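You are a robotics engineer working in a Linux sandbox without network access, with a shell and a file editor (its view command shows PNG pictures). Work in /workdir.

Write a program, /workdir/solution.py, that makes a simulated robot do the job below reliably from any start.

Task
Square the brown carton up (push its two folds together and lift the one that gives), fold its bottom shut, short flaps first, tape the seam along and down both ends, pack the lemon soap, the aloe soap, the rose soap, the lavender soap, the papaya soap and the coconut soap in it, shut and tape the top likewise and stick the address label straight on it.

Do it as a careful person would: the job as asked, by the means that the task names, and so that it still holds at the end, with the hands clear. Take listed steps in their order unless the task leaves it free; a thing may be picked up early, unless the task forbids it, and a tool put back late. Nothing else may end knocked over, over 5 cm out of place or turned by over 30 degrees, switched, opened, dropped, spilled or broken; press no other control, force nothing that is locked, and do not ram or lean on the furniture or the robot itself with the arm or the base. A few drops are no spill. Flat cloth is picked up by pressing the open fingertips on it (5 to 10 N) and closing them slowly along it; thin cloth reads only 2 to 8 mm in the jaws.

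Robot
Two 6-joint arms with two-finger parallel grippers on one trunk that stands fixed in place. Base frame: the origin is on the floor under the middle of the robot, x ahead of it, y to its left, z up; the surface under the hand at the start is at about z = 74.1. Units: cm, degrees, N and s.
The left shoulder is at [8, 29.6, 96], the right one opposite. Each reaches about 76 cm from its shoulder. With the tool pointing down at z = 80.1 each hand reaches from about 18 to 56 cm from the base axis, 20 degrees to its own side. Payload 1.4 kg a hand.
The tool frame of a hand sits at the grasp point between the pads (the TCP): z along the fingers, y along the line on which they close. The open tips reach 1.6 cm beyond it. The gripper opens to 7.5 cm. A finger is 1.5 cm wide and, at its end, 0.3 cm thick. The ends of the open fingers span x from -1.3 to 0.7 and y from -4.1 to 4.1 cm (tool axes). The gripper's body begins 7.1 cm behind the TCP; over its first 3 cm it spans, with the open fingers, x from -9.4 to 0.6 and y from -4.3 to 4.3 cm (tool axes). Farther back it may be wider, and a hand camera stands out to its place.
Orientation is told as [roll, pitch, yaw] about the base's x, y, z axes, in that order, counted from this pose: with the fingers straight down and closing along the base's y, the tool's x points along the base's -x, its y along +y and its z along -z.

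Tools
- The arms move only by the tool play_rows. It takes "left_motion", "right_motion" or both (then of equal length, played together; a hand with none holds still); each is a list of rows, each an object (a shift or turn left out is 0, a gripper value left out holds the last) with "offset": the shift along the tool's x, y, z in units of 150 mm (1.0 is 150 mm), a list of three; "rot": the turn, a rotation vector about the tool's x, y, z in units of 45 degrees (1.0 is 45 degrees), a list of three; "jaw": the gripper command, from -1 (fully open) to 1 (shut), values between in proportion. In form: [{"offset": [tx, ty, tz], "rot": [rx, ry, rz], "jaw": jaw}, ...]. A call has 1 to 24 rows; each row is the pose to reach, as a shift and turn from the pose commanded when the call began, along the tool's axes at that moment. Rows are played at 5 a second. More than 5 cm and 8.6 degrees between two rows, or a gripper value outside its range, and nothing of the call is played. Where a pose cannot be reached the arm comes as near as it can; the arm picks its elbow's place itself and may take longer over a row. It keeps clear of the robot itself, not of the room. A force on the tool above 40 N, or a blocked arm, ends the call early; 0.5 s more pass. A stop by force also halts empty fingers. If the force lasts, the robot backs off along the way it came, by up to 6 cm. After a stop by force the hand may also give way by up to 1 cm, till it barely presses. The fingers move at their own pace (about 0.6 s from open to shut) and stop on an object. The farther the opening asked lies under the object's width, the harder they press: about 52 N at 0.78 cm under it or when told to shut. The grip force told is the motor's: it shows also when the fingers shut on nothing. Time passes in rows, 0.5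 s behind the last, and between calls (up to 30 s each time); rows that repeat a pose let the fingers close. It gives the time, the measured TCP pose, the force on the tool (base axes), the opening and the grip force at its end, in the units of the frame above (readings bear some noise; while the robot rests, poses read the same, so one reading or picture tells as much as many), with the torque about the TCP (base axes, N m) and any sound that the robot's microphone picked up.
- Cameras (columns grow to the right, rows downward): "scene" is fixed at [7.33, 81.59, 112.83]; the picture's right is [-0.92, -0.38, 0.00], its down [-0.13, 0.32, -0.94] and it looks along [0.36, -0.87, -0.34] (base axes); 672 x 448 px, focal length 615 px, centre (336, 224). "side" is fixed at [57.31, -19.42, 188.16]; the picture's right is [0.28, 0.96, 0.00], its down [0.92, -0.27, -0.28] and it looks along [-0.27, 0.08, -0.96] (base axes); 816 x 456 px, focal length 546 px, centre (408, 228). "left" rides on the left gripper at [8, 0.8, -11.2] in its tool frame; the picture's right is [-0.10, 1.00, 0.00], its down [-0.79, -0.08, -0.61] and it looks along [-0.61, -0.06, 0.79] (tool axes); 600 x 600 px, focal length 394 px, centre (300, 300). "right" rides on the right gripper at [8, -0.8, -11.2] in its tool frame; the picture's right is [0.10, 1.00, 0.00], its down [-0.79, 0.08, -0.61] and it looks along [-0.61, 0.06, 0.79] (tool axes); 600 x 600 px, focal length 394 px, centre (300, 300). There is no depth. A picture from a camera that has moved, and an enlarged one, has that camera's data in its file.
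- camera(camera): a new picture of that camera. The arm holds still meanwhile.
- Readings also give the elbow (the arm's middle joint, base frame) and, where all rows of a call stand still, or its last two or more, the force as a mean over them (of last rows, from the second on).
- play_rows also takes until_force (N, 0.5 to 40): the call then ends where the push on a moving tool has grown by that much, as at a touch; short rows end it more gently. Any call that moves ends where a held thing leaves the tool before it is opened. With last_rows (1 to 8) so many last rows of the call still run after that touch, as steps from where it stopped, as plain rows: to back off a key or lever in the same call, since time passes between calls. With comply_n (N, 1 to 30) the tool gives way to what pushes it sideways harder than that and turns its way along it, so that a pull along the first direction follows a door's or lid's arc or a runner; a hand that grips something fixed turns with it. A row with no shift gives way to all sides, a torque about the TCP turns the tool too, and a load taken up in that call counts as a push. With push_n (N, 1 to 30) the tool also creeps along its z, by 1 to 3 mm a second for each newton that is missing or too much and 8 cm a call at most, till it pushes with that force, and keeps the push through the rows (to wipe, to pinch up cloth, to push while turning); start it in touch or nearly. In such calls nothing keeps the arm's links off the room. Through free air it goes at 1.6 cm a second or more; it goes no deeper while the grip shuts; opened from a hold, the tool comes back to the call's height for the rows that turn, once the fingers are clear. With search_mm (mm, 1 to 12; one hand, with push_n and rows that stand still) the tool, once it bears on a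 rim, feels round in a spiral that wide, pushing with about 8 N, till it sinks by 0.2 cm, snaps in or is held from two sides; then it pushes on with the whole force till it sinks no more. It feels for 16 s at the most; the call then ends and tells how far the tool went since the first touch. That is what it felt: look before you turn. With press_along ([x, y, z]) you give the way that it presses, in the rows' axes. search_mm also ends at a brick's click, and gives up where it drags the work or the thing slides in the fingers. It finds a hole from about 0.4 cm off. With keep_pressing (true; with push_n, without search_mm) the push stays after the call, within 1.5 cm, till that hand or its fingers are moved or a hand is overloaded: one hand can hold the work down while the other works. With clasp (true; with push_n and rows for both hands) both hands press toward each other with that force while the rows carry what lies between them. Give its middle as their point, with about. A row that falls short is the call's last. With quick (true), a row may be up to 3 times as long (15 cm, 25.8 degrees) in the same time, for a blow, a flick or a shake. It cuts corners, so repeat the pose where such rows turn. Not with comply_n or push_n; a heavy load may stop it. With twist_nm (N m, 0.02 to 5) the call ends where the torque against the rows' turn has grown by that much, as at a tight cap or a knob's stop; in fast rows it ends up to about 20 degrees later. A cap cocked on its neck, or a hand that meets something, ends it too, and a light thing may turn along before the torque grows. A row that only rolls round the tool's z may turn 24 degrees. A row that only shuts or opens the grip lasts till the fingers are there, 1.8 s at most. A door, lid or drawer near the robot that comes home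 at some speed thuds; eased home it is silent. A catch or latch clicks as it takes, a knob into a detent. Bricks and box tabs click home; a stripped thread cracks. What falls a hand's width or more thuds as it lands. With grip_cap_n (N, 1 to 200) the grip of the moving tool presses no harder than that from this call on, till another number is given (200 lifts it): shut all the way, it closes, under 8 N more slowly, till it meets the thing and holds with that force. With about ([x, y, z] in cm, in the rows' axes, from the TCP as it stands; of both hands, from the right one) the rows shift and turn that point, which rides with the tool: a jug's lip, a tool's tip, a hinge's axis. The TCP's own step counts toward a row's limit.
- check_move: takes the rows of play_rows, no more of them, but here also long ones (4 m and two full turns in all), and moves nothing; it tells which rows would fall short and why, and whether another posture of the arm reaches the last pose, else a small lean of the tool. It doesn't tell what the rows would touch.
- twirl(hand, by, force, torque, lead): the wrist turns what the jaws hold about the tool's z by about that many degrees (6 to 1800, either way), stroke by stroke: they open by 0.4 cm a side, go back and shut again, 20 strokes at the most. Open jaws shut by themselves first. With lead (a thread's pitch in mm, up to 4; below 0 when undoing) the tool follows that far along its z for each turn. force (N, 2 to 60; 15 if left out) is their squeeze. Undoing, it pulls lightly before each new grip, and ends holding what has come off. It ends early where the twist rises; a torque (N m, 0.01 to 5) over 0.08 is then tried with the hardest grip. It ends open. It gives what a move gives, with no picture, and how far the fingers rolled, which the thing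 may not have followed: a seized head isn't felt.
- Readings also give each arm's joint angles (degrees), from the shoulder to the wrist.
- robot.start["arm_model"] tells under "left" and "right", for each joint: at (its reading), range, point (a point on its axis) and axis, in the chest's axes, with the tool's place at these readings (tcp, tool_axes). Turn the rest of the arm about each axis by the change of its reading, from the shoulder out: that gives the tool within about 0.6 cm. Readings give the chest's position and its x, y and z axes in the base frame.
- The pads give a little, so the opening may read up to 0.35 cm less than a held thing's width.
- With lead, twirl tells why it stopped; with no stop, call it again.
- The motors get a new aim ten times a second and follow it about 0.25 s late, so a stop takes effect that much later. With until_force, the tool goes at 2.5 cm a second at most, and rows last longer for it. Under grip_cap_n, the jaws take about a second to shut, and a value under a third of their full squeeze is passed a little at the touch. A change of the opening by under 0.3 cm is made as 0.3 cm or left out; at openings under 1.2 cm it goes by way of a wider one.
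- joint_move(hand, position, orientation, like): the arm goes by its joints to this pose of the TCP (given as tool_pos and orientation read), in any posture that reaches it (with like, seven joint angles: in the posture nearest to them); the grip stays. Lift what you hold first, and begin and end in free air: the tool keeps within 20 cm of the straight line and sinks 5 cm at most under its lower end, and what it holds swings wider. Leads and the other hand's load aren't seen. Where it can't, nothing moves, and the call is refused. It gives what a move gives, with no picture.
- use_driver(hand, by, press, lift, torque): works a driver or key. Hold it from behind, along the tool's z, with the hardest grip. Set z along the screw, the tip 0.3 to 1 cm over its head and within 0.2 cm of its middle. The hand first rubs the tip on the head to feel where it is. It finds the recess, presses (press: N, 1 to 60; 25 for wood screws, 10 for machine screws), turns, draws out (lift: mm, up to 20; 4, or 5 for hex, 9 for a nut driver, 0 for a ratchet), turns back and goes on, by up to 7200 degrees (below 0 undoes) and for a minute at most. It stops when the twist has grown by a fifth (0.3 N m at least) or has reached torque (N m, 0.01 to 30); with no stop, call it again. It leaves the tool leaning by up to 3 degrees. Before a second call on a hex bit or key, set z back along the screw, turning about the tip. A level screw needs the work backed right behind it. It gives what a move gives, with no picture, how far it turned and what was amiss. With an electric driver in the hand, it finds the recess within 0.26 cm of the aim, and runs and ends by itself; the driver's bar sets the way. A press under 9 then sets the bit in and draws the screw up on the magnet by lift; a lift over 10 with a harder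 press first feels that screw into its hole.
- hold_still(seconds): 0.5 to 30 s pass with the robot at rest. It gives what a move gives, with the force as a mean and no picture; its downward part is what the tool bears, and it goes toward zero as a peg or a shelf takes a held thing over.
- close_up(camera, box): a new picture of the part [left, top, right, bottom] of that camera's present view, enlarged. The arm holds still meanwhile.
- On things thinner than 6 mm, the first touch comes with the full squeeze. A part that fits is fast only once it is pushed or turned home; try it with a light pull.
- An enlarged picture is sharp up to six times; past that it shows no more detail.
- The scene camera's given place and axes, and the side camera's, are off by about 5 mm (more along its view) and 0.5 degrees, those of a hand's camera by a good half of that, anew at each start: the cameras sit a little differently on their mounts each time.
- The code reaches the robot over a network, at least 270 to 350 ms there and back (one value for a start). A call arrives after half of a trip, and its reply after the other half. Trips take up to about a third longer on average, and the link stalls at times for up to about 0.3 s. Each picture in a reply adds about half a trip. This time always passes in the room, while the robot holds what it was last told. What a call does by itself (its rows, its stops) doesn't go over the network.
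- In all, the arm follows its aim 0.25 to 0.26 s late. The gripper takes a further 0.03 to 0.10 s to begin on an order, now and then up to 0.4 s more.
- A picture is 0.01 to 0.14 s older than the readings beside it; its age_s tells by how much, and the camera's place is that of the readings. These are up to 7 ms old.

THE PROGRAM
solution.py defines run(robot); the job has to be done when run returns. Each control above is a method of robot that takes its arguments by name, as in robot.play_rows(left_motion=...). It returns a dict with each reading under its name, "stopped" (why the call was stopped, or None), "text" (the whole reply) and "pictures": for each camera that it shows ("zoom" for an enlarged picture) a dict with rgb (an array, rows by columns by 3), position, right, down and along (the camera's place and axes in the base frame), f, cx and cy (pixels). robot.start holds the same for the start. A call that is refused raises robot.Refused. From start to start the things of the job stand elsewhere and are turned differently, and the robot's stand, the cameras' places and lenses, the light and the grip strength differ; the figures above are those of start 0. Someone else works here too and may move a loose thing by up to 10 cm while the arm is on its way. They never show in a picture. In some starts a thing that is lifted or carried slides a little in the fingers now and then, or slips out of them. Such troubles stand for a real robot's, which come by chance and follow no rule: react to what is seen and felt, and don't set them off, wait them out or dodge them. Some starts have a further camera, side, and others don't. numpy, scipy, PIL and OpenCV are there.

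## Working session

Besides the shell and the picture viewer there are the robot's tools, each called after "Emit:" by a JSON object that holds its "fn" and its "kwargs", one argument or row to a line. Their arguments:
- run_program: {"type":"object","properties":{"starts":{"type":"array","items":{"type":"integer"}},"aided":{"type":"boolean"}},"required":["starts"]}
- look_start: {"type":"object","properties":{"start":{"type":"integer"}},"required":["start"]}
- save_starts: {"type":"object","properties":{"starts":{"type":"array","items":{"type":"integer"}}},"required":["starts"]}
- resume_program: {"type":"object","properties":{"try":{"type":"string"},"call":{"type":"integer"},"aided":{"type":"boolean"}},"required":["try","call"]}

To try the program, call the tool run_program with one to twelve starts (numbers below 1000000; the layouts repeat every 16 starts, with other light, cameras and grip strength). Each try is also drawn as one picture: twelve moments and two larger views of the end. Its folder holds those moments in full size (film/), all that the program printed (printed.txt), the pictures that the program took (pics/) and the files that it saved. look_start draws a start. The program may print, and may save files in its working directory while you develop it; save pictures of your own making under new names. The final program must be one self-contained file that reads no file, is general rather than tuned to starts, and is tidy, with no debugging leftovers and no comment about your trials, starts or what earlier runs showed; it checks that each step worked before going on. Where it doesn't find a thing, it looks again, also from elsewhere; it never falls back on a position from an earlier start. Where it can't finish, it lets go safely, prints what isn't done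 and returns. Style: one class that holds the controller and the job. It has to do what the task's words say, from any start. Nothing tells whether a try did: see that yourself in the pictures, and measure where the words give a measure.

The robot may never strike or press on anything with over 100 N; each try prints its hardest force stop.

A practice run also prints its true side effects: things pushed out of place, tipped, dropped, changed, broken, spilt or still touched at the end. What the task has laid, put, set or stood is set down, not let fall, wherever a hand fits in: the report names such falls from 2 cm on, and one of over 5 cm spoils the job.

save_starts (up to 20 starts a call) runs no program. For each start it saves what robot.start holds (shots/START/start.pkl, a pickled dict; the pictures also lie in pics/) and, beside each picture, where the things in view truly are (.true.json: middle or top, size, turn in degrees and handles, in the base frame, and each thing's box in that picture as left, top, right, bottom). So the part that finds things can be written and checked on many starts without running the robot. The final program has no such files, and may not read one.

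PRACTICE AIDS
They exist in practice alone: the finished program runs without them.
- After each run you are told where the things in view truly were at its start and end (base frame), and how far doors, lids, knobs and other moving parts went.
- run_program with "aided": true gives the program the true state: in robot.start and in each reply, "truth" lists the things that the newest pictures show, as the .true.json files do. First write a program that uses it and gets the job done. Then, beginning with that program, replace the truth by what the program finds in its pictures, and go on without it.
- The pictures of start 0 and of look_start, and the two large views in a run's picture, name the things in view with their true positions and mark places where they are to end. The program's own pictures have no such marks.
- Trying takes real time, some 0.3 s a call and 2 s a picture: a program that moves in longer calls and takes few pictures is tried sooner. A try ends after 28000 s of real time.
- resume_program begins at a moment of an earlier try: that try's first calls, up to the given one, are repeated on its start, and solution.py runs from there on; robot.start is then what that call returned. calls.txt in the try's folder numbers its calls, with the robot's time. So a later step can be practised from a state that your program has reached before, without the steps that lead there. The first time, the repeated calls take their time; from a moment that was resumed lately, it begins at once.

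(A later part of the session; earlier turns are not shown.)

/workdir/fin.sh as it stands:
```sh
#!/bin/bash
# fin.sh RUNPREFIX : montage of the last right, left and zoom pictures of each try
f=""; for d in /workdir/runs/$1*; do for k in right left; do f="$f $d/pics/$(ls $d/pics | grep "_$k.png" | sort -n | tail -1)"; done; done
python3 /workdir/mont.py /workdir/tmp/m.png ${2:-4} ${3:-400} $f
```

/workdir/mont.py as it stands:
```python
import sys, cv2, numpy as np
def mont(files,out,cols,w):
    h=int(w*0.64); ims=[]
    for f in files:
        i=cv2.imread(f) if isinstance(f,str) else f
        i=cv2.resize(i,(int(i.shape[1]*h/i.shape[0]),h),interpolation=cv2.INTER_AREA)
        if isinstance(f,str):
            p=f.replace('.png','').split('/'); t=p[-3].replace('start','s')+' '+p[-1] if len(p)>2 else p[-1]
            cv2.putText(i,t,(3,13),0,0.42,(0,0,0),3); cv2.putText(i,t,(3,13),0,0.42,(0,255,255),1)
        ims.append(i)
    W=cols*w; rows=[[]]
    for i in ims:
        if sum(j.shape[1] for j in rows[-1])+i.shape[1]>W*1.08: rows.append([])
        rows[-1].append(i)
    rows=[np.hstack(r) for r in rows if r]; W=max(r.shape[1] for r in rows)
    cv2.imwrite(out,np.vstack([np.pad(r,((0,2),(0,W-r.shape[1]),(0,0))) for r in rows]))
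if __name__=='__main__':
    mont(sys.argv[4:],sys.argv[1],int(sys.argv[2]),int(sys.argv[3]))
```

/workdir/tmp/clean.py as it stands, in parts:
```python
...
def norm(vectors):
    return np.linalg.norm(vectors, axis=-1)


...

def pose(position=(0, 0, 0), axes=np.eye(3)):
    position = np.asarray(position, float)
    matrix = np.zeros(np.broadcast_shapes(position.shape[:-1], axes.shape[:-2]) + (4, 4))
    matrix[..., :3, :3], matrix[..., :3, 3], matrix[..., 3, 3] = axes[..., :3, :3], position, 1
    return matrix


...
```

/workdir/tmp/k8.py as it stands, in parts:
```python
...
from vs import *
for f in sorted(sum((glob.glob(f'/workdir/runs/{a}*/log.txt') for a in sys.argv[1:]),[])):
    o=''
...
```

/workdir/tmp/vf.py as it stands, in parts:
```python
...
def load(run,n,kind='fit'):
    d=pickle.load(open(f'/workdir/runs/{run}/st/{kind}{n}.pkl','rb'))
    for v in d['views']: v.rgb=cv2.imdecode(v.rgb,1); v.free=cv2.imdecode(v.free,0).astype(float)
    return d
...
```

Emit:
{"fn": "run_program", "kwargs": {
  "starts": [126,127,128,129,130,131,132,133]
}}

```text
start 126: the program ran to its end; ended at 1959 s after 925 calls; force stops 0; side effects: none; picture: runs/096_start126/film.png
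truly, at the start (base frame, cm): brown carton middle [44.8, 6.3, 75.2], turned -96.0 degrees; lemon soap middle [48.6, 46.8, 77.7], turned -123.0 degrees; brown carton inside top [40.3, 6.7, 83.4], turned -96.0 degrees; aloe soap middle [43.2, 38.7, 77.7], turned -123.0 degrees; rose soap middle [57.1, 41.2, 77.7], turned -123.0 degrees; lavender soap middle [51.8, 33.1, 77.7], turned -123.0 degrees; papaya soap middle [65.6, 35.5, 77.7], turned -123.0 degrees; coconut soap middle [60.3, 27.5, 77.7], turned -123.0 degrees; address label middle [42.0, -45.6, 83.7], turned -95.0 degrees; brown carton front bottom flap middle [35.7, 7.2, 75.2], turned to 0.0 degrees (shut 90.0, open 0.0); brown carton back bottom flap middle [34.0, -8.7, 76.2], turned to 0.0 degrees (shut 90.0, open 0.0); brown carton left bottom flap middle [36.4, 10.2, 75.9], turned to 0.0 degrees (shut 90.0, open 0.0); brown carton right bottom flap middle [34.1, -11.7, 75.5], turned to -0.0 degrees (shut 90.0, open 0.0); brown carton back wall middle [43.1, -9.6, 76.2], turned to 178.0 degrees (shut 90.0, open 0.0); brown carton left wall middle [45.1, 9.3, 75.9], turned to 2.0 degrees (shut 90.0, open 0.0); soap board middle [53.9, 37.4, 75.6], turned -123.0 degrees
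truly, at the end (base frame, cm): brown carton middle [47.3, -1.5, 80.3], turned -45.0 degrees; lemon soap middle [48.6, -8.9, 77.3], turned -136.0 degrees; brown carton inside top [41.5, -7.2, 75.8], turned -45.0 degrees; aloe soap middle [43.1, -13.1, 77.3], turned -138.0 degrees; rose soap middle [42.3, -3.6, 77.2], turned -135.0 degrees; lavender soap middle [36.7, -7.3, 77.3], turned -138.0 degrees; papaya soap middle [44.7, -5.8, 80.3], turned -129.0 degrees; coconut soap middle [39.9, -10.7, 80.3], turned -135.0 degrees; address label middle [38.9, -10.2, 85.6], turned 44.0 degrees; red tape gun middle [42.2, -31.9, 79.1], turned -6.0 degrees; brown carton back top flap middle [38.6, -10.2, 85.4], turned to 90.2 degrees (shut 90.0, open 0.0); packing tool board middle [41.0, -39.1, 75.6], turned -95.0 degrees; brown carton back wall middle [35.7, -13.0, 80.3], turned to 90.2 degrees (shut 90.0, open 0.0); label feeder middle [44.6, -45.8, 79.9], turned -95.0 degrees; brown carton right top flap middle [46.5, -12.3, 85.0], turned to 89.9 degrees (shut 90.0, open 0.0); brown carton right wall middle [49.4, -15.2, 80.3], turned to 89.8 degrees (shut 90.0, open 0.0)
truly, parts that move: brown carton front bottom flap turns from 90 (shut) to 0 (open) degrees: 0 at the start, -0.6 to 90.5 on the way, 90 at the end; brown carton back bottom flap turns from 90 (shut) to 0 (open) degrees: 0 at the start, -10.5 to 90.4 on the way, 90 at the end; brown carton left bottom flap turns from 90 (shut) to 0 (open) degrees: 0 at the start, -0.1 to 161 on the way, 89.7 at the end; brown carton right bottom flap turns from 90 (shut) to 0 (open) degrees: -0 at the start, -1 to 150.7 on the way, 89.7 at the end; brown carton back wall turns from 90 (shut) to 0 (open) degrees: 178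 at the start, 45 to 178 on the way, 90.2 at the end; brown carton left wall turns from 90 (shut) to 0 (open) degrees: 2 at the start, 2 to 135 on the way, 89.8 at the end; brown carton left top flap turns from 90 (shut) to 0 (open) degrees: 0 at the start, -0.3 to 138.8 on the way, 89.9 at the end; brown carton back top flap turns from 90 (shut) to 0 (open) degrees: 0 at the start, -2.1 to 90.3 on the way, 90.2 at the end

start 127: the program ran to its end; ended at 1924 s after 924 calls; force stops 0; side effects: none; picture: runs/096_start127/film.png
truly, at the start (base frame, cm): brown carton middle [44.2, 7.4, 75.4], turned -94.0 degrees; lemon soap middle [38.8, 31.3, 77.6], turned -26.0 degrees; brown carton inside top [39.7, 7.6, 83.5], turned -94.0 degrees; aloe soap middle [46.4, 27.6, 77.6], turned -26.0 degrees; rose soap middle [43.1, 40.0, 77.6], turned -26.0 degrees; lavender soap middle [50.7, 36.2, 77.6], turned -26.0 degrees; papaya soap middle [47.4, 48.6, 77.6], turned -26.0 degrees; coconut soap middle [55.0, 44.8, 77.6], turned -26.0 degrees; address label middle [50.4, -50.9, 83.8], turned -83.0 degrees; brown carton front bottom flap middle [35.0, 7.9, 75.4], turned to 0.0 degrees (shut 90.0, open 0.0); brown carton back bottom flap middle [34.1, -8.0, 76.3], turned to 0.0 degrees (shut 90.0, open 0.0); brown carton left bottom flap middle [35.6, 10.9, 76.0], turned to 0.0 degrees (shut 90.0, open 0.0); brown carton right bottom flap middle [34.3, -11.1, 75.6], turned to -0.0 degrees (shut 90.0, open 0.0); soap board middle [46.7, 37.6, 75.7], turned -26.0 degrees; brown carton back wall middle [43.2, -8.6, 76.3], turned to 178.0 degrees (shut 90.0, open 0.0); brown carton left wall middle [44.4, 10.4, 76.0], turned to 2.0 degrees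 (shut 90.0, open 0.0)
truly, at the end (base frame, cm): brown carton middle [47.5, -3.4, 80.4], turned -46.0 degrees; lemon soap middle [47.9, -10.6, 77.3], turned -136.0 degrees; brown carton inside top [41.6, -9.0, 76.0], turned -46.0 degrees; aloe soap middle [43.1, -14.8, 77.3], turned -137.0 degrees; rose soap middle [42.1, -5.2, 77.2], turned -137.0 degrees; lavender soap middle [37.1, -8.9, 77.3], turned -141.0 degrees; papaya soap middle [46.0, -8.3, 80.1], turned -140.0 degrees; coconut soap middle [40.5, -12.5, 80.1], turned -137.0 degrees; address label middle [38.6, -11.9, 85.7], turned 44.0 degrees; brown carton back top flap middle [38.6, -11.8, 85.5], turned to 90.2 degrees (shut 90.0, open 0.0); brown carton back wall middle [35.7, -14.6, 80.4], turned to 89.9 degrees (shut 90.0, open 0.0); red tape gun middle [46.1, -37.3, 79.2], turned 8.0 degrees; brown carton right top flap middle [46.5, -14.1, 85.1], turned to 89.9 degrees (shut 90.0, open 0.0); soap board middle [46.7, 37.6, 75.7], turned -26.0 degrees; brown carton right wall middle [49.3, -17.1, 80.4], turned to 90.1 degrees (shut 90.0, open 0.0); brown carton left top flap middle [36.7, -3.9, 85.1], turned to 90.0 degrees (shut 90.0, open 0.0)
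truly, parts that move: brown carton front bottom flap turns from 90 (shut) to 0 (open) degrees: 0 at the start, -0.6 to 90.4 on the way, 90 at the end; brown carton back bottom flap turns from 90 (shut) to 0 (open) degrees: 0 at the start, -8.4 to 90.5 on the way, 90 at the end; brown carton left bottom flap turns from 90 (shut) to 0 (open) degrees: 0 at the start, -0.6 to 151.7 on the way, 89.7 at the end; brown carton right bottom flap turns from 90 (shut) to 0 (open) degrees: -0 at the start, -0.4 to 160.3 on the way, 89.7 at the end; brown carton back wall turns from 90 (shut) to 0 (open) degrees: 178 at the start, 45 to 178 on the way, 89.9 at the end; brown carton left wall turns from 90 (shut) to 0 (open) degrees: 2 at the start, 2 to 135 on the way, 90.1 at the end; brown carton right wall turns from 90 (shut) to 0 (open) degrees: 2 at the start, 2 to 135 on the way, 90.1 at the end; brown carton left top flap turns from 90 (shut) to 0 (open) degrees: 0 at the start, -0.3 to 141.1 on the way, 90 at the end

start 128: the program ran to its end; ended at 2101 s after 961 calls; force stops 0; side effects: none; picture: runs/096_start128/film.png
truly, at the start (base frame, cm): brown carton middle [34.5, -7.9, 74.3], turned -96.0 degrees; lemon soap middle [43.6, 34.5, 76.6], turned 170.0 degrees; brown carton inside top [30.0, -7.5, 82.4], turned -96.0 degrees; aloe soap middle [35.3, 36.0, 76.6], turned 170.0 degrees; rose soap middle [41.8, 24.1, 76.6], turned 170.0 degrees; lavender soap middle [33.5, 25.5, 76.6], turned 170.0 degrees; papaya soap middle [40.0, 13.7, 76.6], turned 170.0 degrees; coconut soap middle [31.7, 15.1, 76.6], turned 170.0 degrees; address label middle [43.1, -58.7, 82.7], turned -84.0 degrees; brown carton left bottom flap middle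 [26.1, -4.1, 74.9], turned to 0.0 degrees (shut 90.0, open 0.0); brown carton front bottom flap middle [25.4, -7.0, 74.3], turned to 0.0 degrees (shut 90.0, open 0.0); brown carton left wall middle [34.8, -5.0, 74.9], turned to 2.0 degrees (shut 90.0, open 0.0); soap board middle [37.7, 25.4, 74.6], turned 170.0 degrees; brown carton back bottom flap middle [23.7, -22.9, 75.2], turned to 0.0 degrees (shut 90.0, open 0.0); brown carton left top flap middle [43.5, -5.9, 74.9], turned to 0.0 degrees (shut 90.0, open 0.0); brown carton back wall middle [32.8, -23.9, 75.2], turned to 178.0 degrees (shut 90.0, open 0.0)
truly, at the end (base frame, cm): brown carton middle [46.2, -4.4, 79.3], turned -51.0 degrees; lemon soap middle [46.7, -12.9, 76.2], turned 37.0 degrees; brown carton inside top [39.9, -9.6, 74.9], turned -51.0 degrees; aloe soap middle [42.1, -16.6, 76.2], turned 36.0 degrees; rose soap middle [42.0, -7.3, 76.1], turned -138.0 degrees; lavender soap middle [36.9, -11.3, 76.1], turned -137.0 degrees; papaya soap middle [44.4, -10.0, 79.1], turned -143.0 degrees; coconut soap middle [40.0, -14.2, 79.1], turned -144.0 degrees; address label middle [37.1, -11.9, 84.6], turned 40.0 degrees; brown carton back top flap middle [36.6, -12.0, 84.4], turned to 90.2 degrees (shut 90.0, open 0.0); brown carton back wall middle [33.4, -14.6, 79.3], turned to 89.1 degrees (shut 90.0, open 0.0); soap board middle [37.7, 25.4, 74.6], turned 170.0 degrees; brown carton right top flap middle [44.4, -15.0, 84.0], turned to 89.9 degrees (shut 90.0, open 0.0); red tape gun middle [39.3, -45.3, 78.1], turned 5.0 degrees; brown carton right wall middle [46.9, -18.2, 79.3], turned to 90.9 degrees (shut 90.0, open 0.0); brown carton front top flap middle [43.1, -7.0, 84.4], turned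 to 90.2 degrees (shut 90.0, open 0.0)
truly, parts that move: brown carton left bottom flap turns from 90 (shut) to 0 (open) degrees: 0 at the start, -1.3 to 156 on the way, 89.7 at the end; brown carton front bottom flap turns from 90 (shut) to 0 (open) degrees: 0 at the start, -0.1 to 90.4 on the way, 90 at the end; brown carton left wall turns from 90 (shut) to 0 (open) degrees: 2 at the start, 2 to 135 on the way, 90.9 at the end; brown carton back bottom flap turns from 90 (shut) to 0 (open) degrees: 0 at the start, -18 to 90.4 on the way, 90 at the end; brown carton left top flap turns from 90 (shut) to 0 (open) degrees: 0 at the start, -1.5 to 163.2 on the way, 90 at the end; brown carton back wall turns from 90 (shut) to 0 (open) degrees: 178 at the start, 45 to 178 on the way, 89.1 at the end; brown carton front top flap turns from 90 (shut) to 0 (open) degrees: 0 at the start, -1 to 90.3 on the way, 90.2 at the end; brown carton back top flap turns from 90 (shut) to 0 (open) degrees: 0 at the start, -0.7 to 90.3 on the way, 90.2 at the end
pack: the fingers don't get down round the lemon

start 129: the program ran to its end; ended at 1922 s after 942 calls; force stops 0; side effects: none; picture: runs/096_start129/film.png
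truly, at the start (base frame, cm): brown carton middle [48.4, -2.2, 75.5], turned -97.0 degrees; lemon soap middle [60.5, 26.4, 77.8], turned 79.0 degrees; brown carton inside top [44.0, -1.7, 83.7], turned -97.0 degrees; aloe soap middle [62.3, 35.5, 77.8], turned 79.0 degrees; rose soap middle [50.5, 28.4, 77.8], turned 79.0 degrees; lavender soap middle [52.3, 37.5, 77.8], turned 79.0 degrees; papaya soap middle [40.5, 30.5, 77.8], turned 79.0 degrees; coconut soap middle [42.4, 39.5, 77.8], turned 79.0 degrees; address label middle [48.8, -55.4, 83.9], turned -89.0 degrees; brown carton front bottom flap middle [39.4, -1.1, 75.5], turned to 0.0 degrees (shut 90.0, open 0.0); brown carton left bottom flap middle [40.1, 1.8, 76.2], turned to 0.0 degrees (shut 90.0, open 0.0); brown carton back bottom flap middle [37.4, -17.0, 76.4], turned to 0.0 degrees (shut 90.0, open 0.0); brown carton right bottom flap middle [37.4, -20.0, 75.8], turned to -0.0 degrees (shut 90.0, open 0.0); brown carton left wall middle [48.8, 0.8, 76.2], turned to 2.0 degrees (shut 90.0, open 0.0); brown carton back wall middle [46.5, -18.1, 76.4], turned to 178.0 degrees (shut 90.0, open 0.0); brown carton right wall middle [46.1, -21.1, 75.8], turned to 2.0 degrees (shut 90.0, open 0.0)
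truly, at the end (base frame, cm): brown carton middle [47.0, -2.8, 80.6], turned -47.0 degrees; lemon soap middle [47.5, -10.2, 77.5], turned 39.0 degrees; aloe soap middle [43.1, -14.8, 77.5], turned 42.0 degrees; rose soap middle [41.4, -4.5, 77.5], turned 39.0 degrees; lavender soap middle [36.1, -8.2, 77.5], turned 40.0 degrees; papaya soap middle [45.2, -7.2, 80.4], turned 41.0 degrees; coconut soap middle [40.2, -11.7, 80.4], turned 41.0 degrees; address label middle [38.2, -10.9, 85.8], turned 42.0 degrees; brown carton back top flap middle [38.0, -11.2, 85.6], turned to 90.2 degrees (shut 90.0, open 0.0); brown carton back wall middle [35.0, -13.9, 80.6], turned to 90.2 degrees (shut 90.0, open 0.0); brown carton right top flap middle [45.8, -13.6, 85.2], turned to 90.0 degrees (shut 90.0, open 0.0); red tape gun middle [46.1, -41.5, 79.3], turned 2.0 degrees; brown carton right wall middle [48.5, -16.6, 80.6], turned to 89.8 degrees (shut 90.0, open 0.0); brown carton left top flap middle [36.2, -3.1, 85.2], turned to 90.0 degrees (shut 90.0, open 0.0); soap board middle [52.0, 32.9, 75.8], turned 79.0 degrees; brown carton front top flap middle [44.0, -5.6, 85.6], turned to 90.2 degrees (shut 90.0, open 0.0)
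truly, parts that move: brown carton front bottom flap turns from 90 (shut) to 0 (open) degrees: 0 at the start, 0 to 90.5 on the way, 90 at the end; brown carton left bottom flap turns from 90 (shut) to 0 (open) degrees: 0 at the start, -0.6 to 159.1 on the way, 89.7 at the end; brown carton back bottom flap turns from 90 (shut) to 0 (open) degrees: 0 at the start, -7.4 to 90.4 on the way, 90 at the end; brown carton right bottom flap turns from 90 (shut) to 0 (open) degrees: -0 at the start, -1.6 to 156.5 on the way, 89.7 at the end; brown carton left wall turns from 90 (shut) to 0 (open) degrees: 2 at the start, 2 to 135 on the way, 89.8 at the end; brown carton back wall turns from 90 (shut) to 0 (open) degrees: 178 at the start, 45 to 178 on the way, 90.2 at the end; brown carton right wall turns from 90 (shut) to 0 (open) degrees: 2 at the start, 2 to 135 on the way, 89.8 at the end; brown carton back top flap turns from 90 (shut) to 0 (open) degrees: 0 at the start, -2 to 90.3 on the way, 90.2 at the end

start 130: the program ran to its end; ended at 1986 s after 941 calls; force stops 0; side effects: none; picture: runs/096_start130/film.png
truly, at the start (base frame, cm): brown carton middle [36.7, 3.6, 75.1], turned -76.0 degrees; lemon soap middle [55.4, 43.3, 77.6], turned 154.0 degrees; brown carton inside top [32.4, 2.5, 83.3], turned -76.0 degrees; aloe soap middle [47.7, 47.1, 77.6], turned 154.0 degrees; rose soap middle [51.0, 34.2, 77.6], turned 154.0 degrees; lavender soap middle [43.3, 38.0, 77.6], turned 154.0 degrees; papaya soap middle [46.5, 25.2, 77.6], turned 154.0 degrees; coconut soap middle [38.8, 28.9, 77.6], turned 154.0 degrees; address label middle [41.7, -47.0, 83.6], turned -92.0 degrees; brown carton left bottom flap middle [27.5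, 4.4, 75.8], turned to 0.0 degrees (shut 90.0, open 0.0); brown carton front bottom flap middle [27.9, 1.4, 75.1], turned to 0.0 degrees (shut 90.0, open 0.0); brown carton left wall middle [36.0, 6.6, 75.8], turned to 2.0 degrees (shut 90.0, open 0.0); brown carton back bottom flap middle [31.8, -14.1, 76.1], turned to 0.0 degrees (shut 90.0, open 0.0); brown carton left top flap middle [44.5, 8.7, 75.8], turned to 0.0 degrees (shut 90.0, open 0.0); brown carton back wall middle [40.7, -11.8, 76.1], turned to 178.0 degrees (shut 90.0, open 0.0); brown carton right bottom flap middle [33.0, -16.9, 75.4], turned to -0.0 degrees (shut 90.0, open 0.0)
truly, at the end (base frame, cm): brown carton middle [47.1, -2.9, 80.2], turned -47.0 degrees; lemon soap middle [47.3, -10.3, 77.1], turned 42.0 degrees; aloe soap middle [42.8, -14.7, 77.1], turned 44.0 degrees; rose soap middle [41.8, -4.3, 77.1], turned 43.0 degrees; lavender soap middle [36.3, -8.1, 77.1], turned 41.0 degrees; papaya soap middle [44.6, -7.6, 80.1], turned 43.0 degrees; coconut soap middle [39.9, -11.8, 80.1], turned 44.0 degrees; address label middle [38.4, -11.2, 85.5], turned 43.0 degrees; red tape gun middle [41.1, -32.8, 78.9], turned -1.0 degrees; brown carton back top flap middle [38.1, -11.3, 85.2], turned to 90.2 degrees (shut 90.0, open 0.0); brown carton back wall middle [35.1, -14.1, 80.2], turned to 90.2 degrees (shut 90.0, open 0.0); packing tool board middle [40.4, -40.5, 75.5], turned -92.0 degrees; brown carton right top flap middle [45.9, -13.7, 84.9], turned to 89.9 degrees (shut 90.0, open 0.0); label feeder middle [44.3, -47.0, 79.8], turned -92.0 degrees; soap board middle [47.4, 36.6, 75.5], turned 154.0 degrees; brown carton right wall middle [48.7, -16.7, 80.2], turned to 89.8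 degrees (shut 90.0, open 0.0)
truly, parts that move: brown carton left bottom flap turns from 90 (shut) to 0 (open) degrees: 0 at the start, -0.4 to 164.4 on the way, 89.7 at the end; brown carton front bottom flap turns from 90 (shut) to 0 (open) degrees: 0 at the start, 0 to 90.8 on the way, 90 at the end; brown carton left wall turns from 90 (shut) to 0 (open) degrees: 2 at the start, 2 to 135 on the way, 89.8 at the end; brown carton back bottom flap turns from 90 (shut) to 0 (open) degrees: 0 at the start, -14.1 to 90.7 on the way, 90 at the end; brown carton left top flap turns from 90 (shut) to 0 (open) degrees: 0 at the start, -1.3 to 139.2 on the way, 90 at the end; brown carton back wall turns from 90 (shut) to 0 (open) degrees: 178 at the start, 45 to 178 on the way, 90.2 at the end; brown carton right bottom flap turns from 90 (shut) to 0 (open) degrees: -0 at the start, -1.2 to 161.1 on the way, 89.7 at the end; brown carton front top flap turns from 90 (shut) to 0 (open) degrees: 0 at the start, -0.5 to 90.3 on the way, 90.2 at the end

start 131: the program ran to its end; ended at 2036 s after 1002 calls; force stops 0; side effects: none; picture: runs/096_start131/film.png
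truly, at the start (base frame, cm): lemon soap middle [63.7, 38.3, 77.2], turned 95.0 degrees; brown carton inside top [38.8, 11.2, 83.0], turned -99.0 degrees; aloe soap middle [62.9, 47.3, 77.2], turned 95.0 degrees; rose soap middle [53.7, 37.4, 77.2], turned 95.0 degrees; lavender soap middle [52.9, 46.4, 77.2], turned 95.0 degrees; papaya soap middle [43.7, 36.5, 77.2], turned 95.0 degrees; coconut soap middle [42.9, 45.5, 77.2], turned 95.0 degrees; address label middle [51.0, -40.3, 83.2], turned -88.0 degrees; brown carton back bottom flap middle [31.8, -3.9, 75.7], turned to 0.0 degrees (shut 90.0, open 0.0); brown carton right bottom flap middle [31.8, -7.0, 75.1], turned to -0.0 degrees (shut 90.0, open 0.0); brown carton front bottom flap middle [34.2, 11.9, 74.8], turned to 0.0 degrees (shut 90.0, open 0.0); brown carton left bottom flap middle [35.1, 14.8, 75.5], turned to 0.0 degrees (shut 90.0, open 0.0); brown carton back wall middle [40.9, -5.3, 75.7], turned to 178.0 degrees (shut 90.0, open 0.0); brown carton right wall middle [40.4, -8.3, 75.1], turned to 2.0 degrees (shut 90.0, open 0.0); brown carton left wall middle [43.7, 13.5, 75.5], turned to 2.0 degrees (shut 90.0, open 0.0); brown carton back top flap middle [49.9, -6.7, 75.7], turned to 0.0 degrees (shut 90.0, open 0.0)
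truly, at the end (base frame, cm): brown carton middle [47.3, 3.2, 79.8], turned -40.0 degrees; lemon soap middle [48.8, -4.6, 76.9], turned 48.0 degrees; aloe soap middle [44.7, -9.4, 76.9], turned 49.0 degrees; rose soap middle [42.3, 0.5, 76.8], turned 52.0 degrees; lavender soap middle [37.6, -3.5, 76.9], turned 47.0 degrees; papaya soap middle [45.9, -1.9, 80.1], turned 49.0 degrees; coconut soap middle [41.4, -6.6, 80.1], turned 47.0 degrees; address label middle [39.3, -6.1, 85.1], turned 48.0 degrees; brown carton back wall middle [36.7, -9.3, 79.8], turned to 90.2 degrees (shut 90.0, open 0.0); brown carton back top flap middle [39.3, -6.2, 84.9], turned to 90.2 degrees (shut 90.0, open 0.0); red tape gun middle [49.0, -26.5, 78.6], turned 2.0 degrees; packing tool board middle [49.3, -33.9, 75.2], turned -88.0 degrees; label feeder middle [53.6, -40.2, 79.5], turned -88.0 degrees; brown carton right top flap middle [47.4, -7.7, 84.5], turned to 90.0 degrees (shut 90.0, open 0.0); brown carton left wall middle [33.5, 4.2, 79.8], turned to 89.8 degrees (shut 90.0, open 0.0); brown carton left top flap middle [36.6, 1.5, 84.5], turned to 90.0 degrees (shut 90.0, open 0.0)
truly, parts that move: brown carton back bottom flap turns from 90 (shut) to 0 (open) degrees: 0 at the start, -14 to 90.4 on the way, 90 at the end; brown carton right bottom flap turns from 90 (shut) to 0 (open) degrees: -0 at the start, -1.5 to 150.6 on the way, 89.7 at the end; brown carton front bottom flap turns from 90 (shut) to 0 (open) degrees: 0 at the start, -0.2 to 90.5 on the way, 90 at the end; brown carton left bottom flap turns from 90 (shut) to 0 (open) degrees: 0 at the start, -0.6 to 157.2 on the way, 89.7 at the end; brown carton back wall turns from 90 (shut) to 0 (open) degrees: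 178 at the start, 45 to 178 on the way, 90.2 at the end; brown carton right wall turns from 90 (shut) to 0 (open) degrees: 2 at the start, 2 to 135 on the way, 89.8 at the end; brown carton left wall turns from 90 (shut) to 0 (open) degrees: 2 at the start, 2 to 135 on the way, 89.8 at the end; brown carton back top flap turns from 90 (shut) to 0 (open) degrees: 0 at the start, -2.3 to 90.3 on the way, 90.2 at the end
pack: the fingers missed the lavender
tape: the roller has left its track

start 132: the program ran to its end; ended at 1924 s after 940 calls; force stops 0; side effects: none; picture: runs/096_start132/film.png
truly, at the start (base frame, cm): brown carton middle [26.9, 0.6, 75.4], turned -80.0 degrees; lemon soap middle [45.7, 28.5, 77.9], turned 75.0 degrees; brown carton inside top [22.5, -0.2, 83.6], turned -80.0 degrees; aloe soap middle [48.0, 37.5, 77.9], turned 75.0 degrees; rose soap middle [35.2, 31.2, 77.9], turned 75.0 degrees; lavender soap middle [37.6, 40.3, 77.9], turned 75.0 degrees; papaya soap middle [24.8, 34.0, 77.9], turned 75.0 degrees; coconut soap middle [27.2, 43.0, 77.9], turned 75.0 degrees; address label middle [41.1, -50.8, 83.8], turned -84.0 degrees; brown carton left wall middle [26.4, 3.5, 76.1], turned to 2.0 degrees (shut 90.0, open 0.0); brown carton left top flap middle [35.0, 5.0, 76.1], turned to 0.0 degrees (shut 90.0, open 0.0); brown carton front top flap middle [35.9, 2.1, 75.4], turned to 0.0 degrees (shut 90.0, open 0.0); brown carton left bottom flap middle [17.8, 2.1, 76.1], turned to 0.0 degrees (shut 90.0, open 0.0); brown carton front bottom flap middle [17.9, -1.0, 75.4], turned to 0.0 degrees (shut 90.0, open 0.0); brown carton back wall middle [29.6, -15.2, 76.3], turned to 178.0 degrees (shut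 90.0, open 0.0); brown carton back top flap middle [38.6, -13.6, 76.3], turned to 0.0 degrees (shut 90.0, open 0.0)
truly, at the end (base frame, cm): brown carton middle [46.1, -3.1, 80.4], turned -49.0 degrees; lemon soap middle [46.2, -11.0, 77.5], turned 40.0 degrees; aloe soap middle [41.8, -15.1, 77.5], turned 40.0 degrees; rose soap middle [40.3, -4.9, 77.4], turned 39.0 degrees; lavender soap middle [36.0, -8.6, 77.4], turned 41.0 degrees; papaya soap middle [44.2, -8.5, 80.6], turned 42.0 degrees; coconut soap middle [39.2, -12.4, 80.6], turned 38.0 degrees; address label middle [36.7, -10.8, 85.7], turned 41.0 degrees; red tape gun middle [37.5, -37.4, 79.2], turned 6.0 degrees; soap board middle [37.0, 35.6, 75.8], turned 75.0 degrees; brown carton back top flap middle [36.8, -11.2, 85.5], turned to 90.2 degrees (shut 90.0, open 0.0); brown carton back wall middle [33.8, -13.9, 80.4], turned to 90.3 degrees (shut 90.0, open 0.0); brown carton right top flap middle [44.6, -13.9, 85.1], turned to 89.9 degrees (shut 90.0, open 0.0); packing tool board middle [38.9, -44.6, 75.8], turned -84.0 degrees; brown carton right wall middle [47.3, -16.9, 80.4], turned to 89.7 degrees (shut 90.0, open 0.0); label feeder middle [43.7, -50.5, 80.1], turned -84.0 degrees
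truly, parts that move: brown carton left wall turns from 90 (shut) to 0 (open) degrees: 2 at the start, 2 to 135 on the way, 89.7 at the end; brown carton left top flap turns from 90 (shut) to 0 (open) degrees: 0 at the start, -1.2 to 137.5 on the way, 89.9 at the end; brown carton front top flap turns from 90 (shut) to 0 (open) degrees: 0 at the start, -0.1 to 90.3 on the way, 90.2 at the end; brown carton left bottom flap turns from 90 (shut) to 0 (open) degrees: 0 at the start, -0.2 to 157.6 on the way, 89.7 at the end; brown carton front bottom flap turns from 90 (shut) to 0 (open) degrees: 0 at the start, -0.6 to 90.5 on the way, 90 at the end; brown carton back wall turns from 90 (shut) to 0 (open) degrees: 178 at the start, 45 to 178 on the way, 90.3 at the end; brown carton back top flap turns from 90 (shut) to 0 (open) degrees: 0 at the start, -1.8 to 90.3 on the way, 90.2 at the end; brown carton back bottom flap turns from 90 (shut) to 0 (open) degrees: 0 at the start, -17.7 to 90.4 on the way, 90 at the end

start 133: the program ran to its end; ended at 2004 s after 953 calls; force stops 0; side effects: none; picture: runs/096_start133/film.png
truly, at the start (base frame, cm): lemon soap middle [59.7, 28.3, 77.4], turned -178.0 degrees; brown carton inside top [40.2, -12.6, 83.2], turned -109.0 degrees; aloe soap middle [50.2, 28.0, 77.4], turned -178.0 degrees; rose soap middle [60.0, 18.2, 77.4], turned -178.0 degrees; lavender soap middle [50.5, 17.9, 77.4], turned -178.0 degrees; papaya soap middle [60.3, 8.2, 77.4], turned -178.0 degrees; coconut soap middle [50.8, 7.9, 77.4], turned -178.0 degrees; address label middle [45.0, -67.9, 83.4], turned -80.0 degrees; brown carton front bottom flap middle [35.8, -11.0, 75.0], turned to 0.0 degrees (shut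 90.0, open 0.0); brown carton left bottom flap middle [37.2, -8.3, 75.7], turned to 0.0 degrees (shut 90.0, open 0.0); brown carton back bottom flap middle [30.5, -26.1, 75.9], turned to 0.0 degrees (shut 90.0, open 0.0); brown carton right bottom flap middle [29.8, -29.1, 75.3], turned to -0.0 degrees (shut 90.0, open 0.0); brown carton left wall middle [45.4, -11.2, 75.7], turned to 2.0 degrees (shut 90.0, open 0.0); brown carton back wall middle [39.1, -29.2, 75.9], turned to 178.0 degrees (shut 90.0, open 0.0); brown carton right wall middle [38.1, -32.0, 75.3], turned to 2.0 degrees (shut 90.0, open 0.0); brown carton left top flap middle [53.7, -14.2, 75.7], turned to 0.0 degrees (shut 90.0, open 0.0)
truly, at the end (base frame, cm): brown carton middle [46.9, -2.3, 80.1], turned -47.0 degrees; lemon soap middle [47.3, -10.0, 77.0], turned -138.0 degrees; brown carton inside top [40.9, -7.9, 75.6], turned -47.0 degrees; aloe soap middle [42.8, -14.3, 77.0], turned -138.0 degrees; rose soap middle [41.6, -4.5, 76.9], turned -139.0 degrees; lavender soap middle [36.5, -8.3, 76.9], turned -140.0 degrees; papaya soap middle [44.9, -7.6, 79.8], turned -140.0 degrees; coconut soap middle [41.4, -12.0, 79.8], turned 38.0 degrees; address label middle [37.8, -10.6, 85.3], turned 43.0 degrees; brown carton back top flap middle [37.9, -10.7, 85.1], turned to 90.2 degrees (shut 90.0, open 0.0); brown carton back wall middle [34.9, -13.5, 80.1], turned to 90.1 degrees (shut 90.0, open 0.0); brown carton right top flap middle [45.8, -13.1, 84.7], turned to 89.9 degrees (shut 90.0, open 0.0); brown carton right wall middle [48.5, -16.1, 80.1], turned to 89.9 degrees (shut 90.0, open 0.0); brown carton left top flap middle [36.0, -2.7, 84.7], turned to 90.0 degrees (shut 90.0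, open 0.0); red tape gun middle [40.6, -54.5, 78.8], turned 10.0 degrees; brown carton front top flap middle [43.9, -5.1, 85.1], turned to 90.2 degrees (shut 90.0, open 0.0)
truly, parts that move: brown carton front bottom flap turns from 90 (shut) to 0 (open) degrees: 0 at the start, 0 to 90.5 on the way, 90 at the end; brown carton left bottom flap turns from 90 (shut) to 0 (open) degrees: 0 at the start, -1 to 158.9 on the way, 89.7 at the end; brown carton back bottom flap turns from 90 (shut) to 0 (open) degrees: 0 at the start, -7.8 to 90.5 on the way, 90 at the end; brown carton right bottom flap turns from 90 (shut) to 0 (open) degrees: -0 at the start, -1.2 to 156 on the way, 89.7 at the end; brown carton left wall turns from 90 (shut) to 0 (open) degrees: 2 at the start, 2 to 135 on the way, 89.9 at the end; brown carton back wall turns from 90 (shut) to 0 (open) degrees: 178 at the start, 45 to 178 on the way, 90.1 at the end; brown carton right wall turns from 90 (shut) to 0 (open) degrees: 2 at the start, 2 to 135 on the way, 89.9 at the end; brown carton left top flap turns from 90 (shut) to 0 (open) degrees: 0 at the start, 0 to 140.5 on the way, 90 at the end
```

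```bash
cd /workdir; ./fin.sh 096 4 380; ls runs/096_start131/film
```

```text
00_0s.png
01_50s.png
02_88s.png
03_194s.png
04_326s.png
05_469s.png
06_723s.png
07_943s.png
08_1162s.png
09_1429s.png
10_1669s.png
11_2036s.png
```

View /workdir/tmp/m.png

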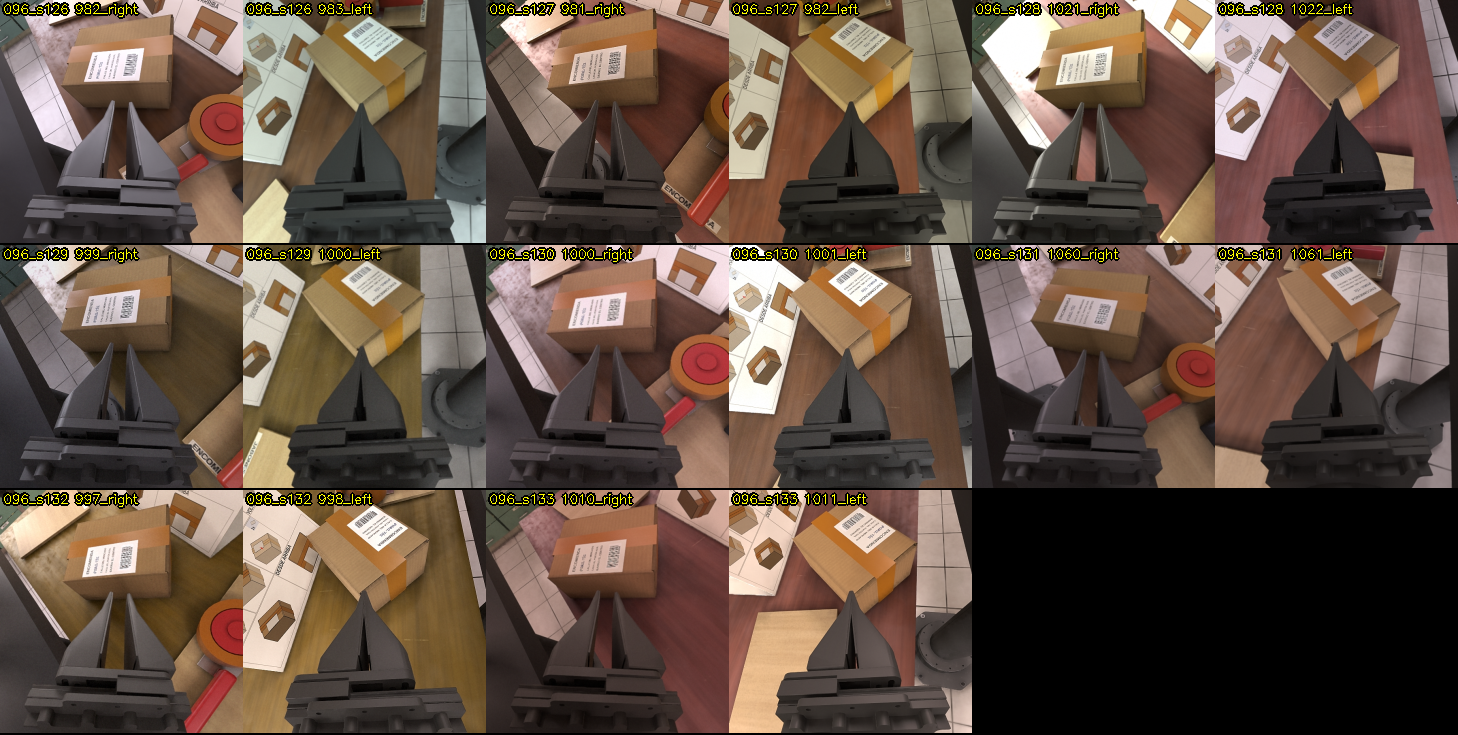

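View /workdir/runs/096_start131/film.png

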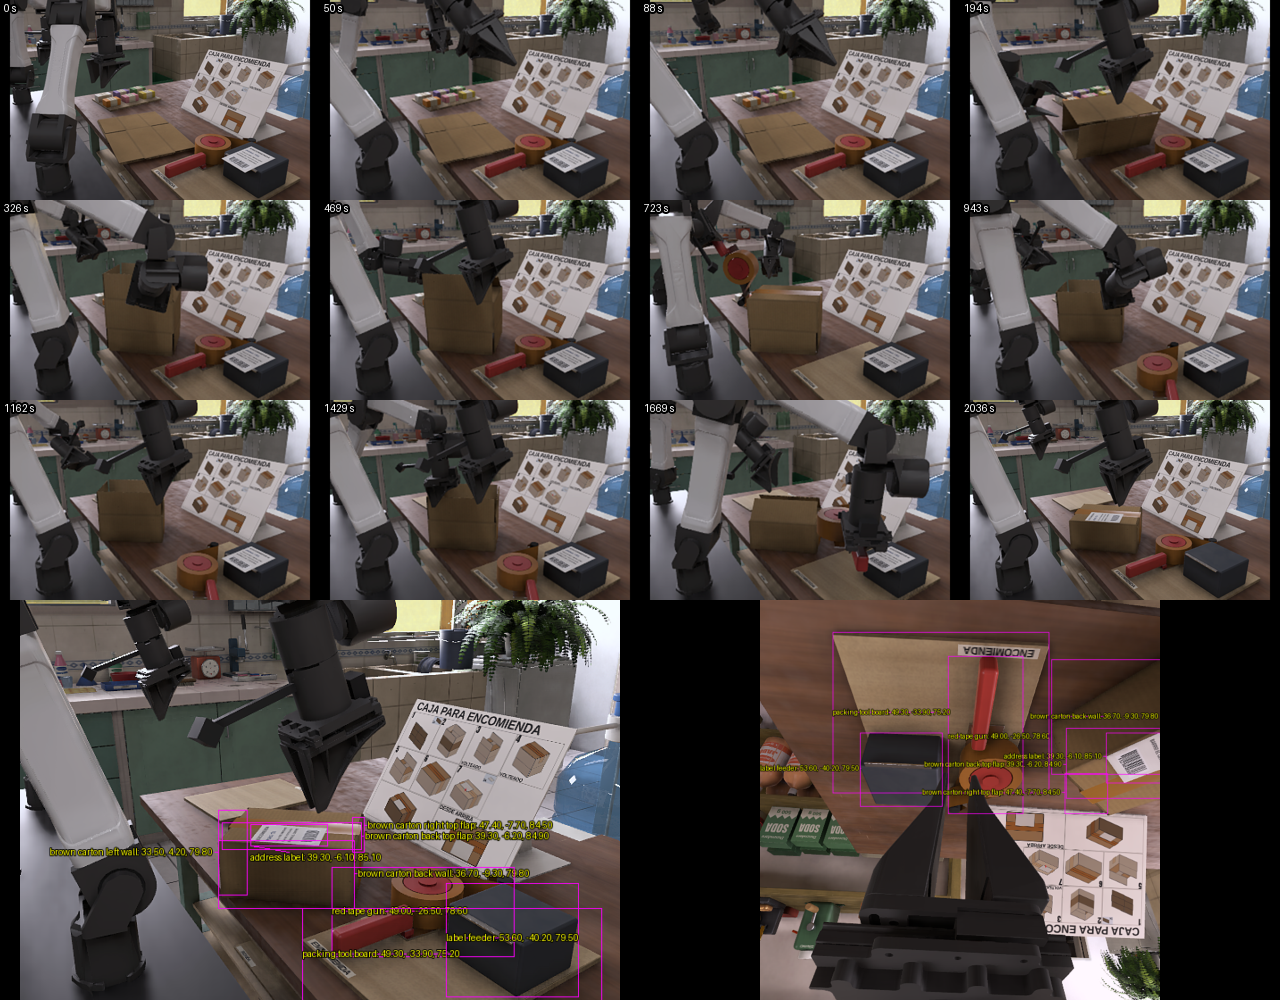

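```bash
cd /workdir; cat > tmp/rw.py <<'E'
"""crops of the right end wall from the last pictures of each try"""
import sys,glob,json,cv2,numpy as np,os
n=np.array([.68,-.73,0]); tiles=[]
for d in sorted(sum((glob.glob(f'/workdir/runs/{a}*') for a in sys.argv[1:]),[])):
    W=np.array([50.5,-10.5,80] if d.endswith('131') else [48.3,-16.3,80])
    F=sorted(glob.glob(d+'/pics/*_*.json'),key=lambda f:int(os.path.basename(f).split('_')[0]))[-30:]; R=[]
    for f in F:
        p=json.load(open(f)); v=W-p['position']; z=v@p['along']
        if z<3: continue
        u,w=p['cx']+p['f']*(v@p['right'])/z,p['cy']+p['f']*(v@p['down'])/z; im=cv2.imread(f[:-4]+'png'); H,Wd=im.shape[:2]
        if not(-20<u<Wd+20 and -20<w<H+20): continue
        R.append((-(v@n)/np.linalg.norm(v),f,u,w,p['f']*11/z,im))
    for c,f,u,w,r,im in sorted(R,key=lambda r:-r[0])[:3]:
        k=120/r; t=cv2.warpAffine(im,np.float32([[k,0,120-k*u],[0,k,120-k*w]]),(240,240),flags=cv2.INTER_CUBIC); t=cv2.convertScaleAbs(t,alpha=1.35)
        cv2.putText(t,f'{d[-3:]} {os.path.basename(f)[:-5]} {c:.2f}',(2,12),0,.42,(0,255,255),1); tiles.append(t)
tiles+=[tiles[0]*0]*(-len(tiles)%6)
cv2.imwrite('/workdir/tmp/m.png',np.vstack([np.hstack(tiles[i:i+6]) for i in range(0,len(tiles),6)]))
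E
python3 tmp/rw.py 096
```

```text
(no output)
```

View /workdir/tmp/m.png

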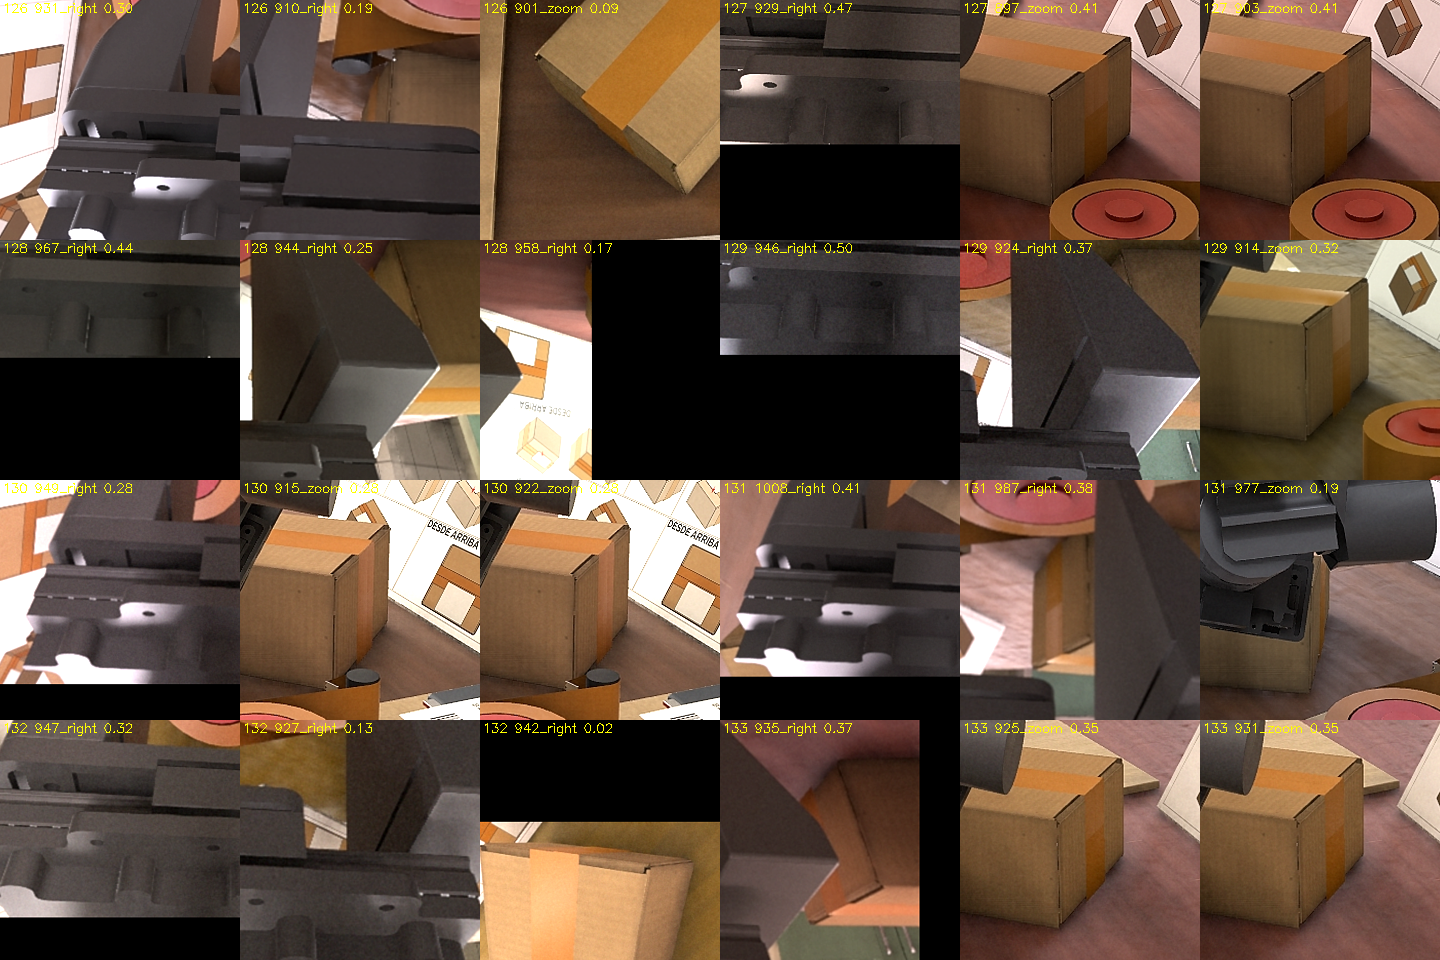

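```bash
cd /workdir && cmp solution.py dev/solution_096.py && wc -l solution.py && cat fin.sh && cat tmp/rw.py && ls runs | tail -20 && df -h . | tail -1
```

```text
2124 solution.py
#!/bin/bash
# fin.sh RUNPREFIX : montage of the last right, left and zoom pictures of each try
f=""; for d in /workdir/runs/$1*; do for k in right left; do f="$f $d/pics/$(ls $d/pics | grep "_$k.png" | sort -n | tail -1)"; done; done
python3 /workdir/mont.py /workdir/tmp/m.png ${2:-4} ${3:-400} $f
"""crops of the right end wall from the last pictures of each try"""
import sys,glob,json,cv2,numpy as np,os
n=np.array([.68,-.73,0]); tiles=[]
for d in sorted(sum((glob.glob(f'/workdir/runs/{a}*') for a in sys.argv[1:]),[])):
    W=np.array([50.5,-10.5,80] if d.endswith('131') else [48.3,-16.3,80])
    F=sorted(glob.glob(d+'/pics/*_*.json'),key=lambda f:int(os.path.basename(f).split('_')[0]))[-30:]; R=[]
    for f in F:
        p=json.load(open(f)); v=W-p['position']; z=v@p['along']
        if z<3: continue
        u,w=p['cx']+p['f']*(v@p['right'])/z,p['cy']+p['f']*(v@p['down'])/z; im=cv2.imread(f[:-4]+'png'); H,Wd=im.shape[:2]
        if not(-20<u<Wd+20 and -20<w<H+20): continue
        R.append((-(v@n)/np.linalg.norm(v),f,u,w,p['f']*11/z,im))
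    for c,f,u,w,r,im in sorted(R,key=lambda r:-r[0])[:3]:
        k=120/r; t=cv2.warpAffine(im,np.float32([[k,0,120-k*u],[0,k,120-k*w]]),(240,240),flags=cv2.INTER_CUBIC); t=cv2.convertScaleAbs(t,alpha=1.35)
        cv2.putText(t,f'{d[-3:]} {os.path.basename(f)[:-5]} {c:.2f}',(2,12),0,.42,(0,255,255),1); tiles.append(t)
tiles+=[tiles[0]*0]*(-len(tiles)%6)
cv2.imwrite('/workdir/tmp/m.png',np.vstack([np.hstack(tiles[i:i+6]) for i in range(0,len(tiles),6)]))
093_start115
093_start116
093_start117
094_start118
094_start119
094_start120
094_start121
094_start122
094_start123
094_start124
094_start125
095_start116
096_start126
096_start127
096_start128
096_start129
096_start130
096_start131
096_start132
096_start133
/dev/vda        252G   26G   56G  32% /
```

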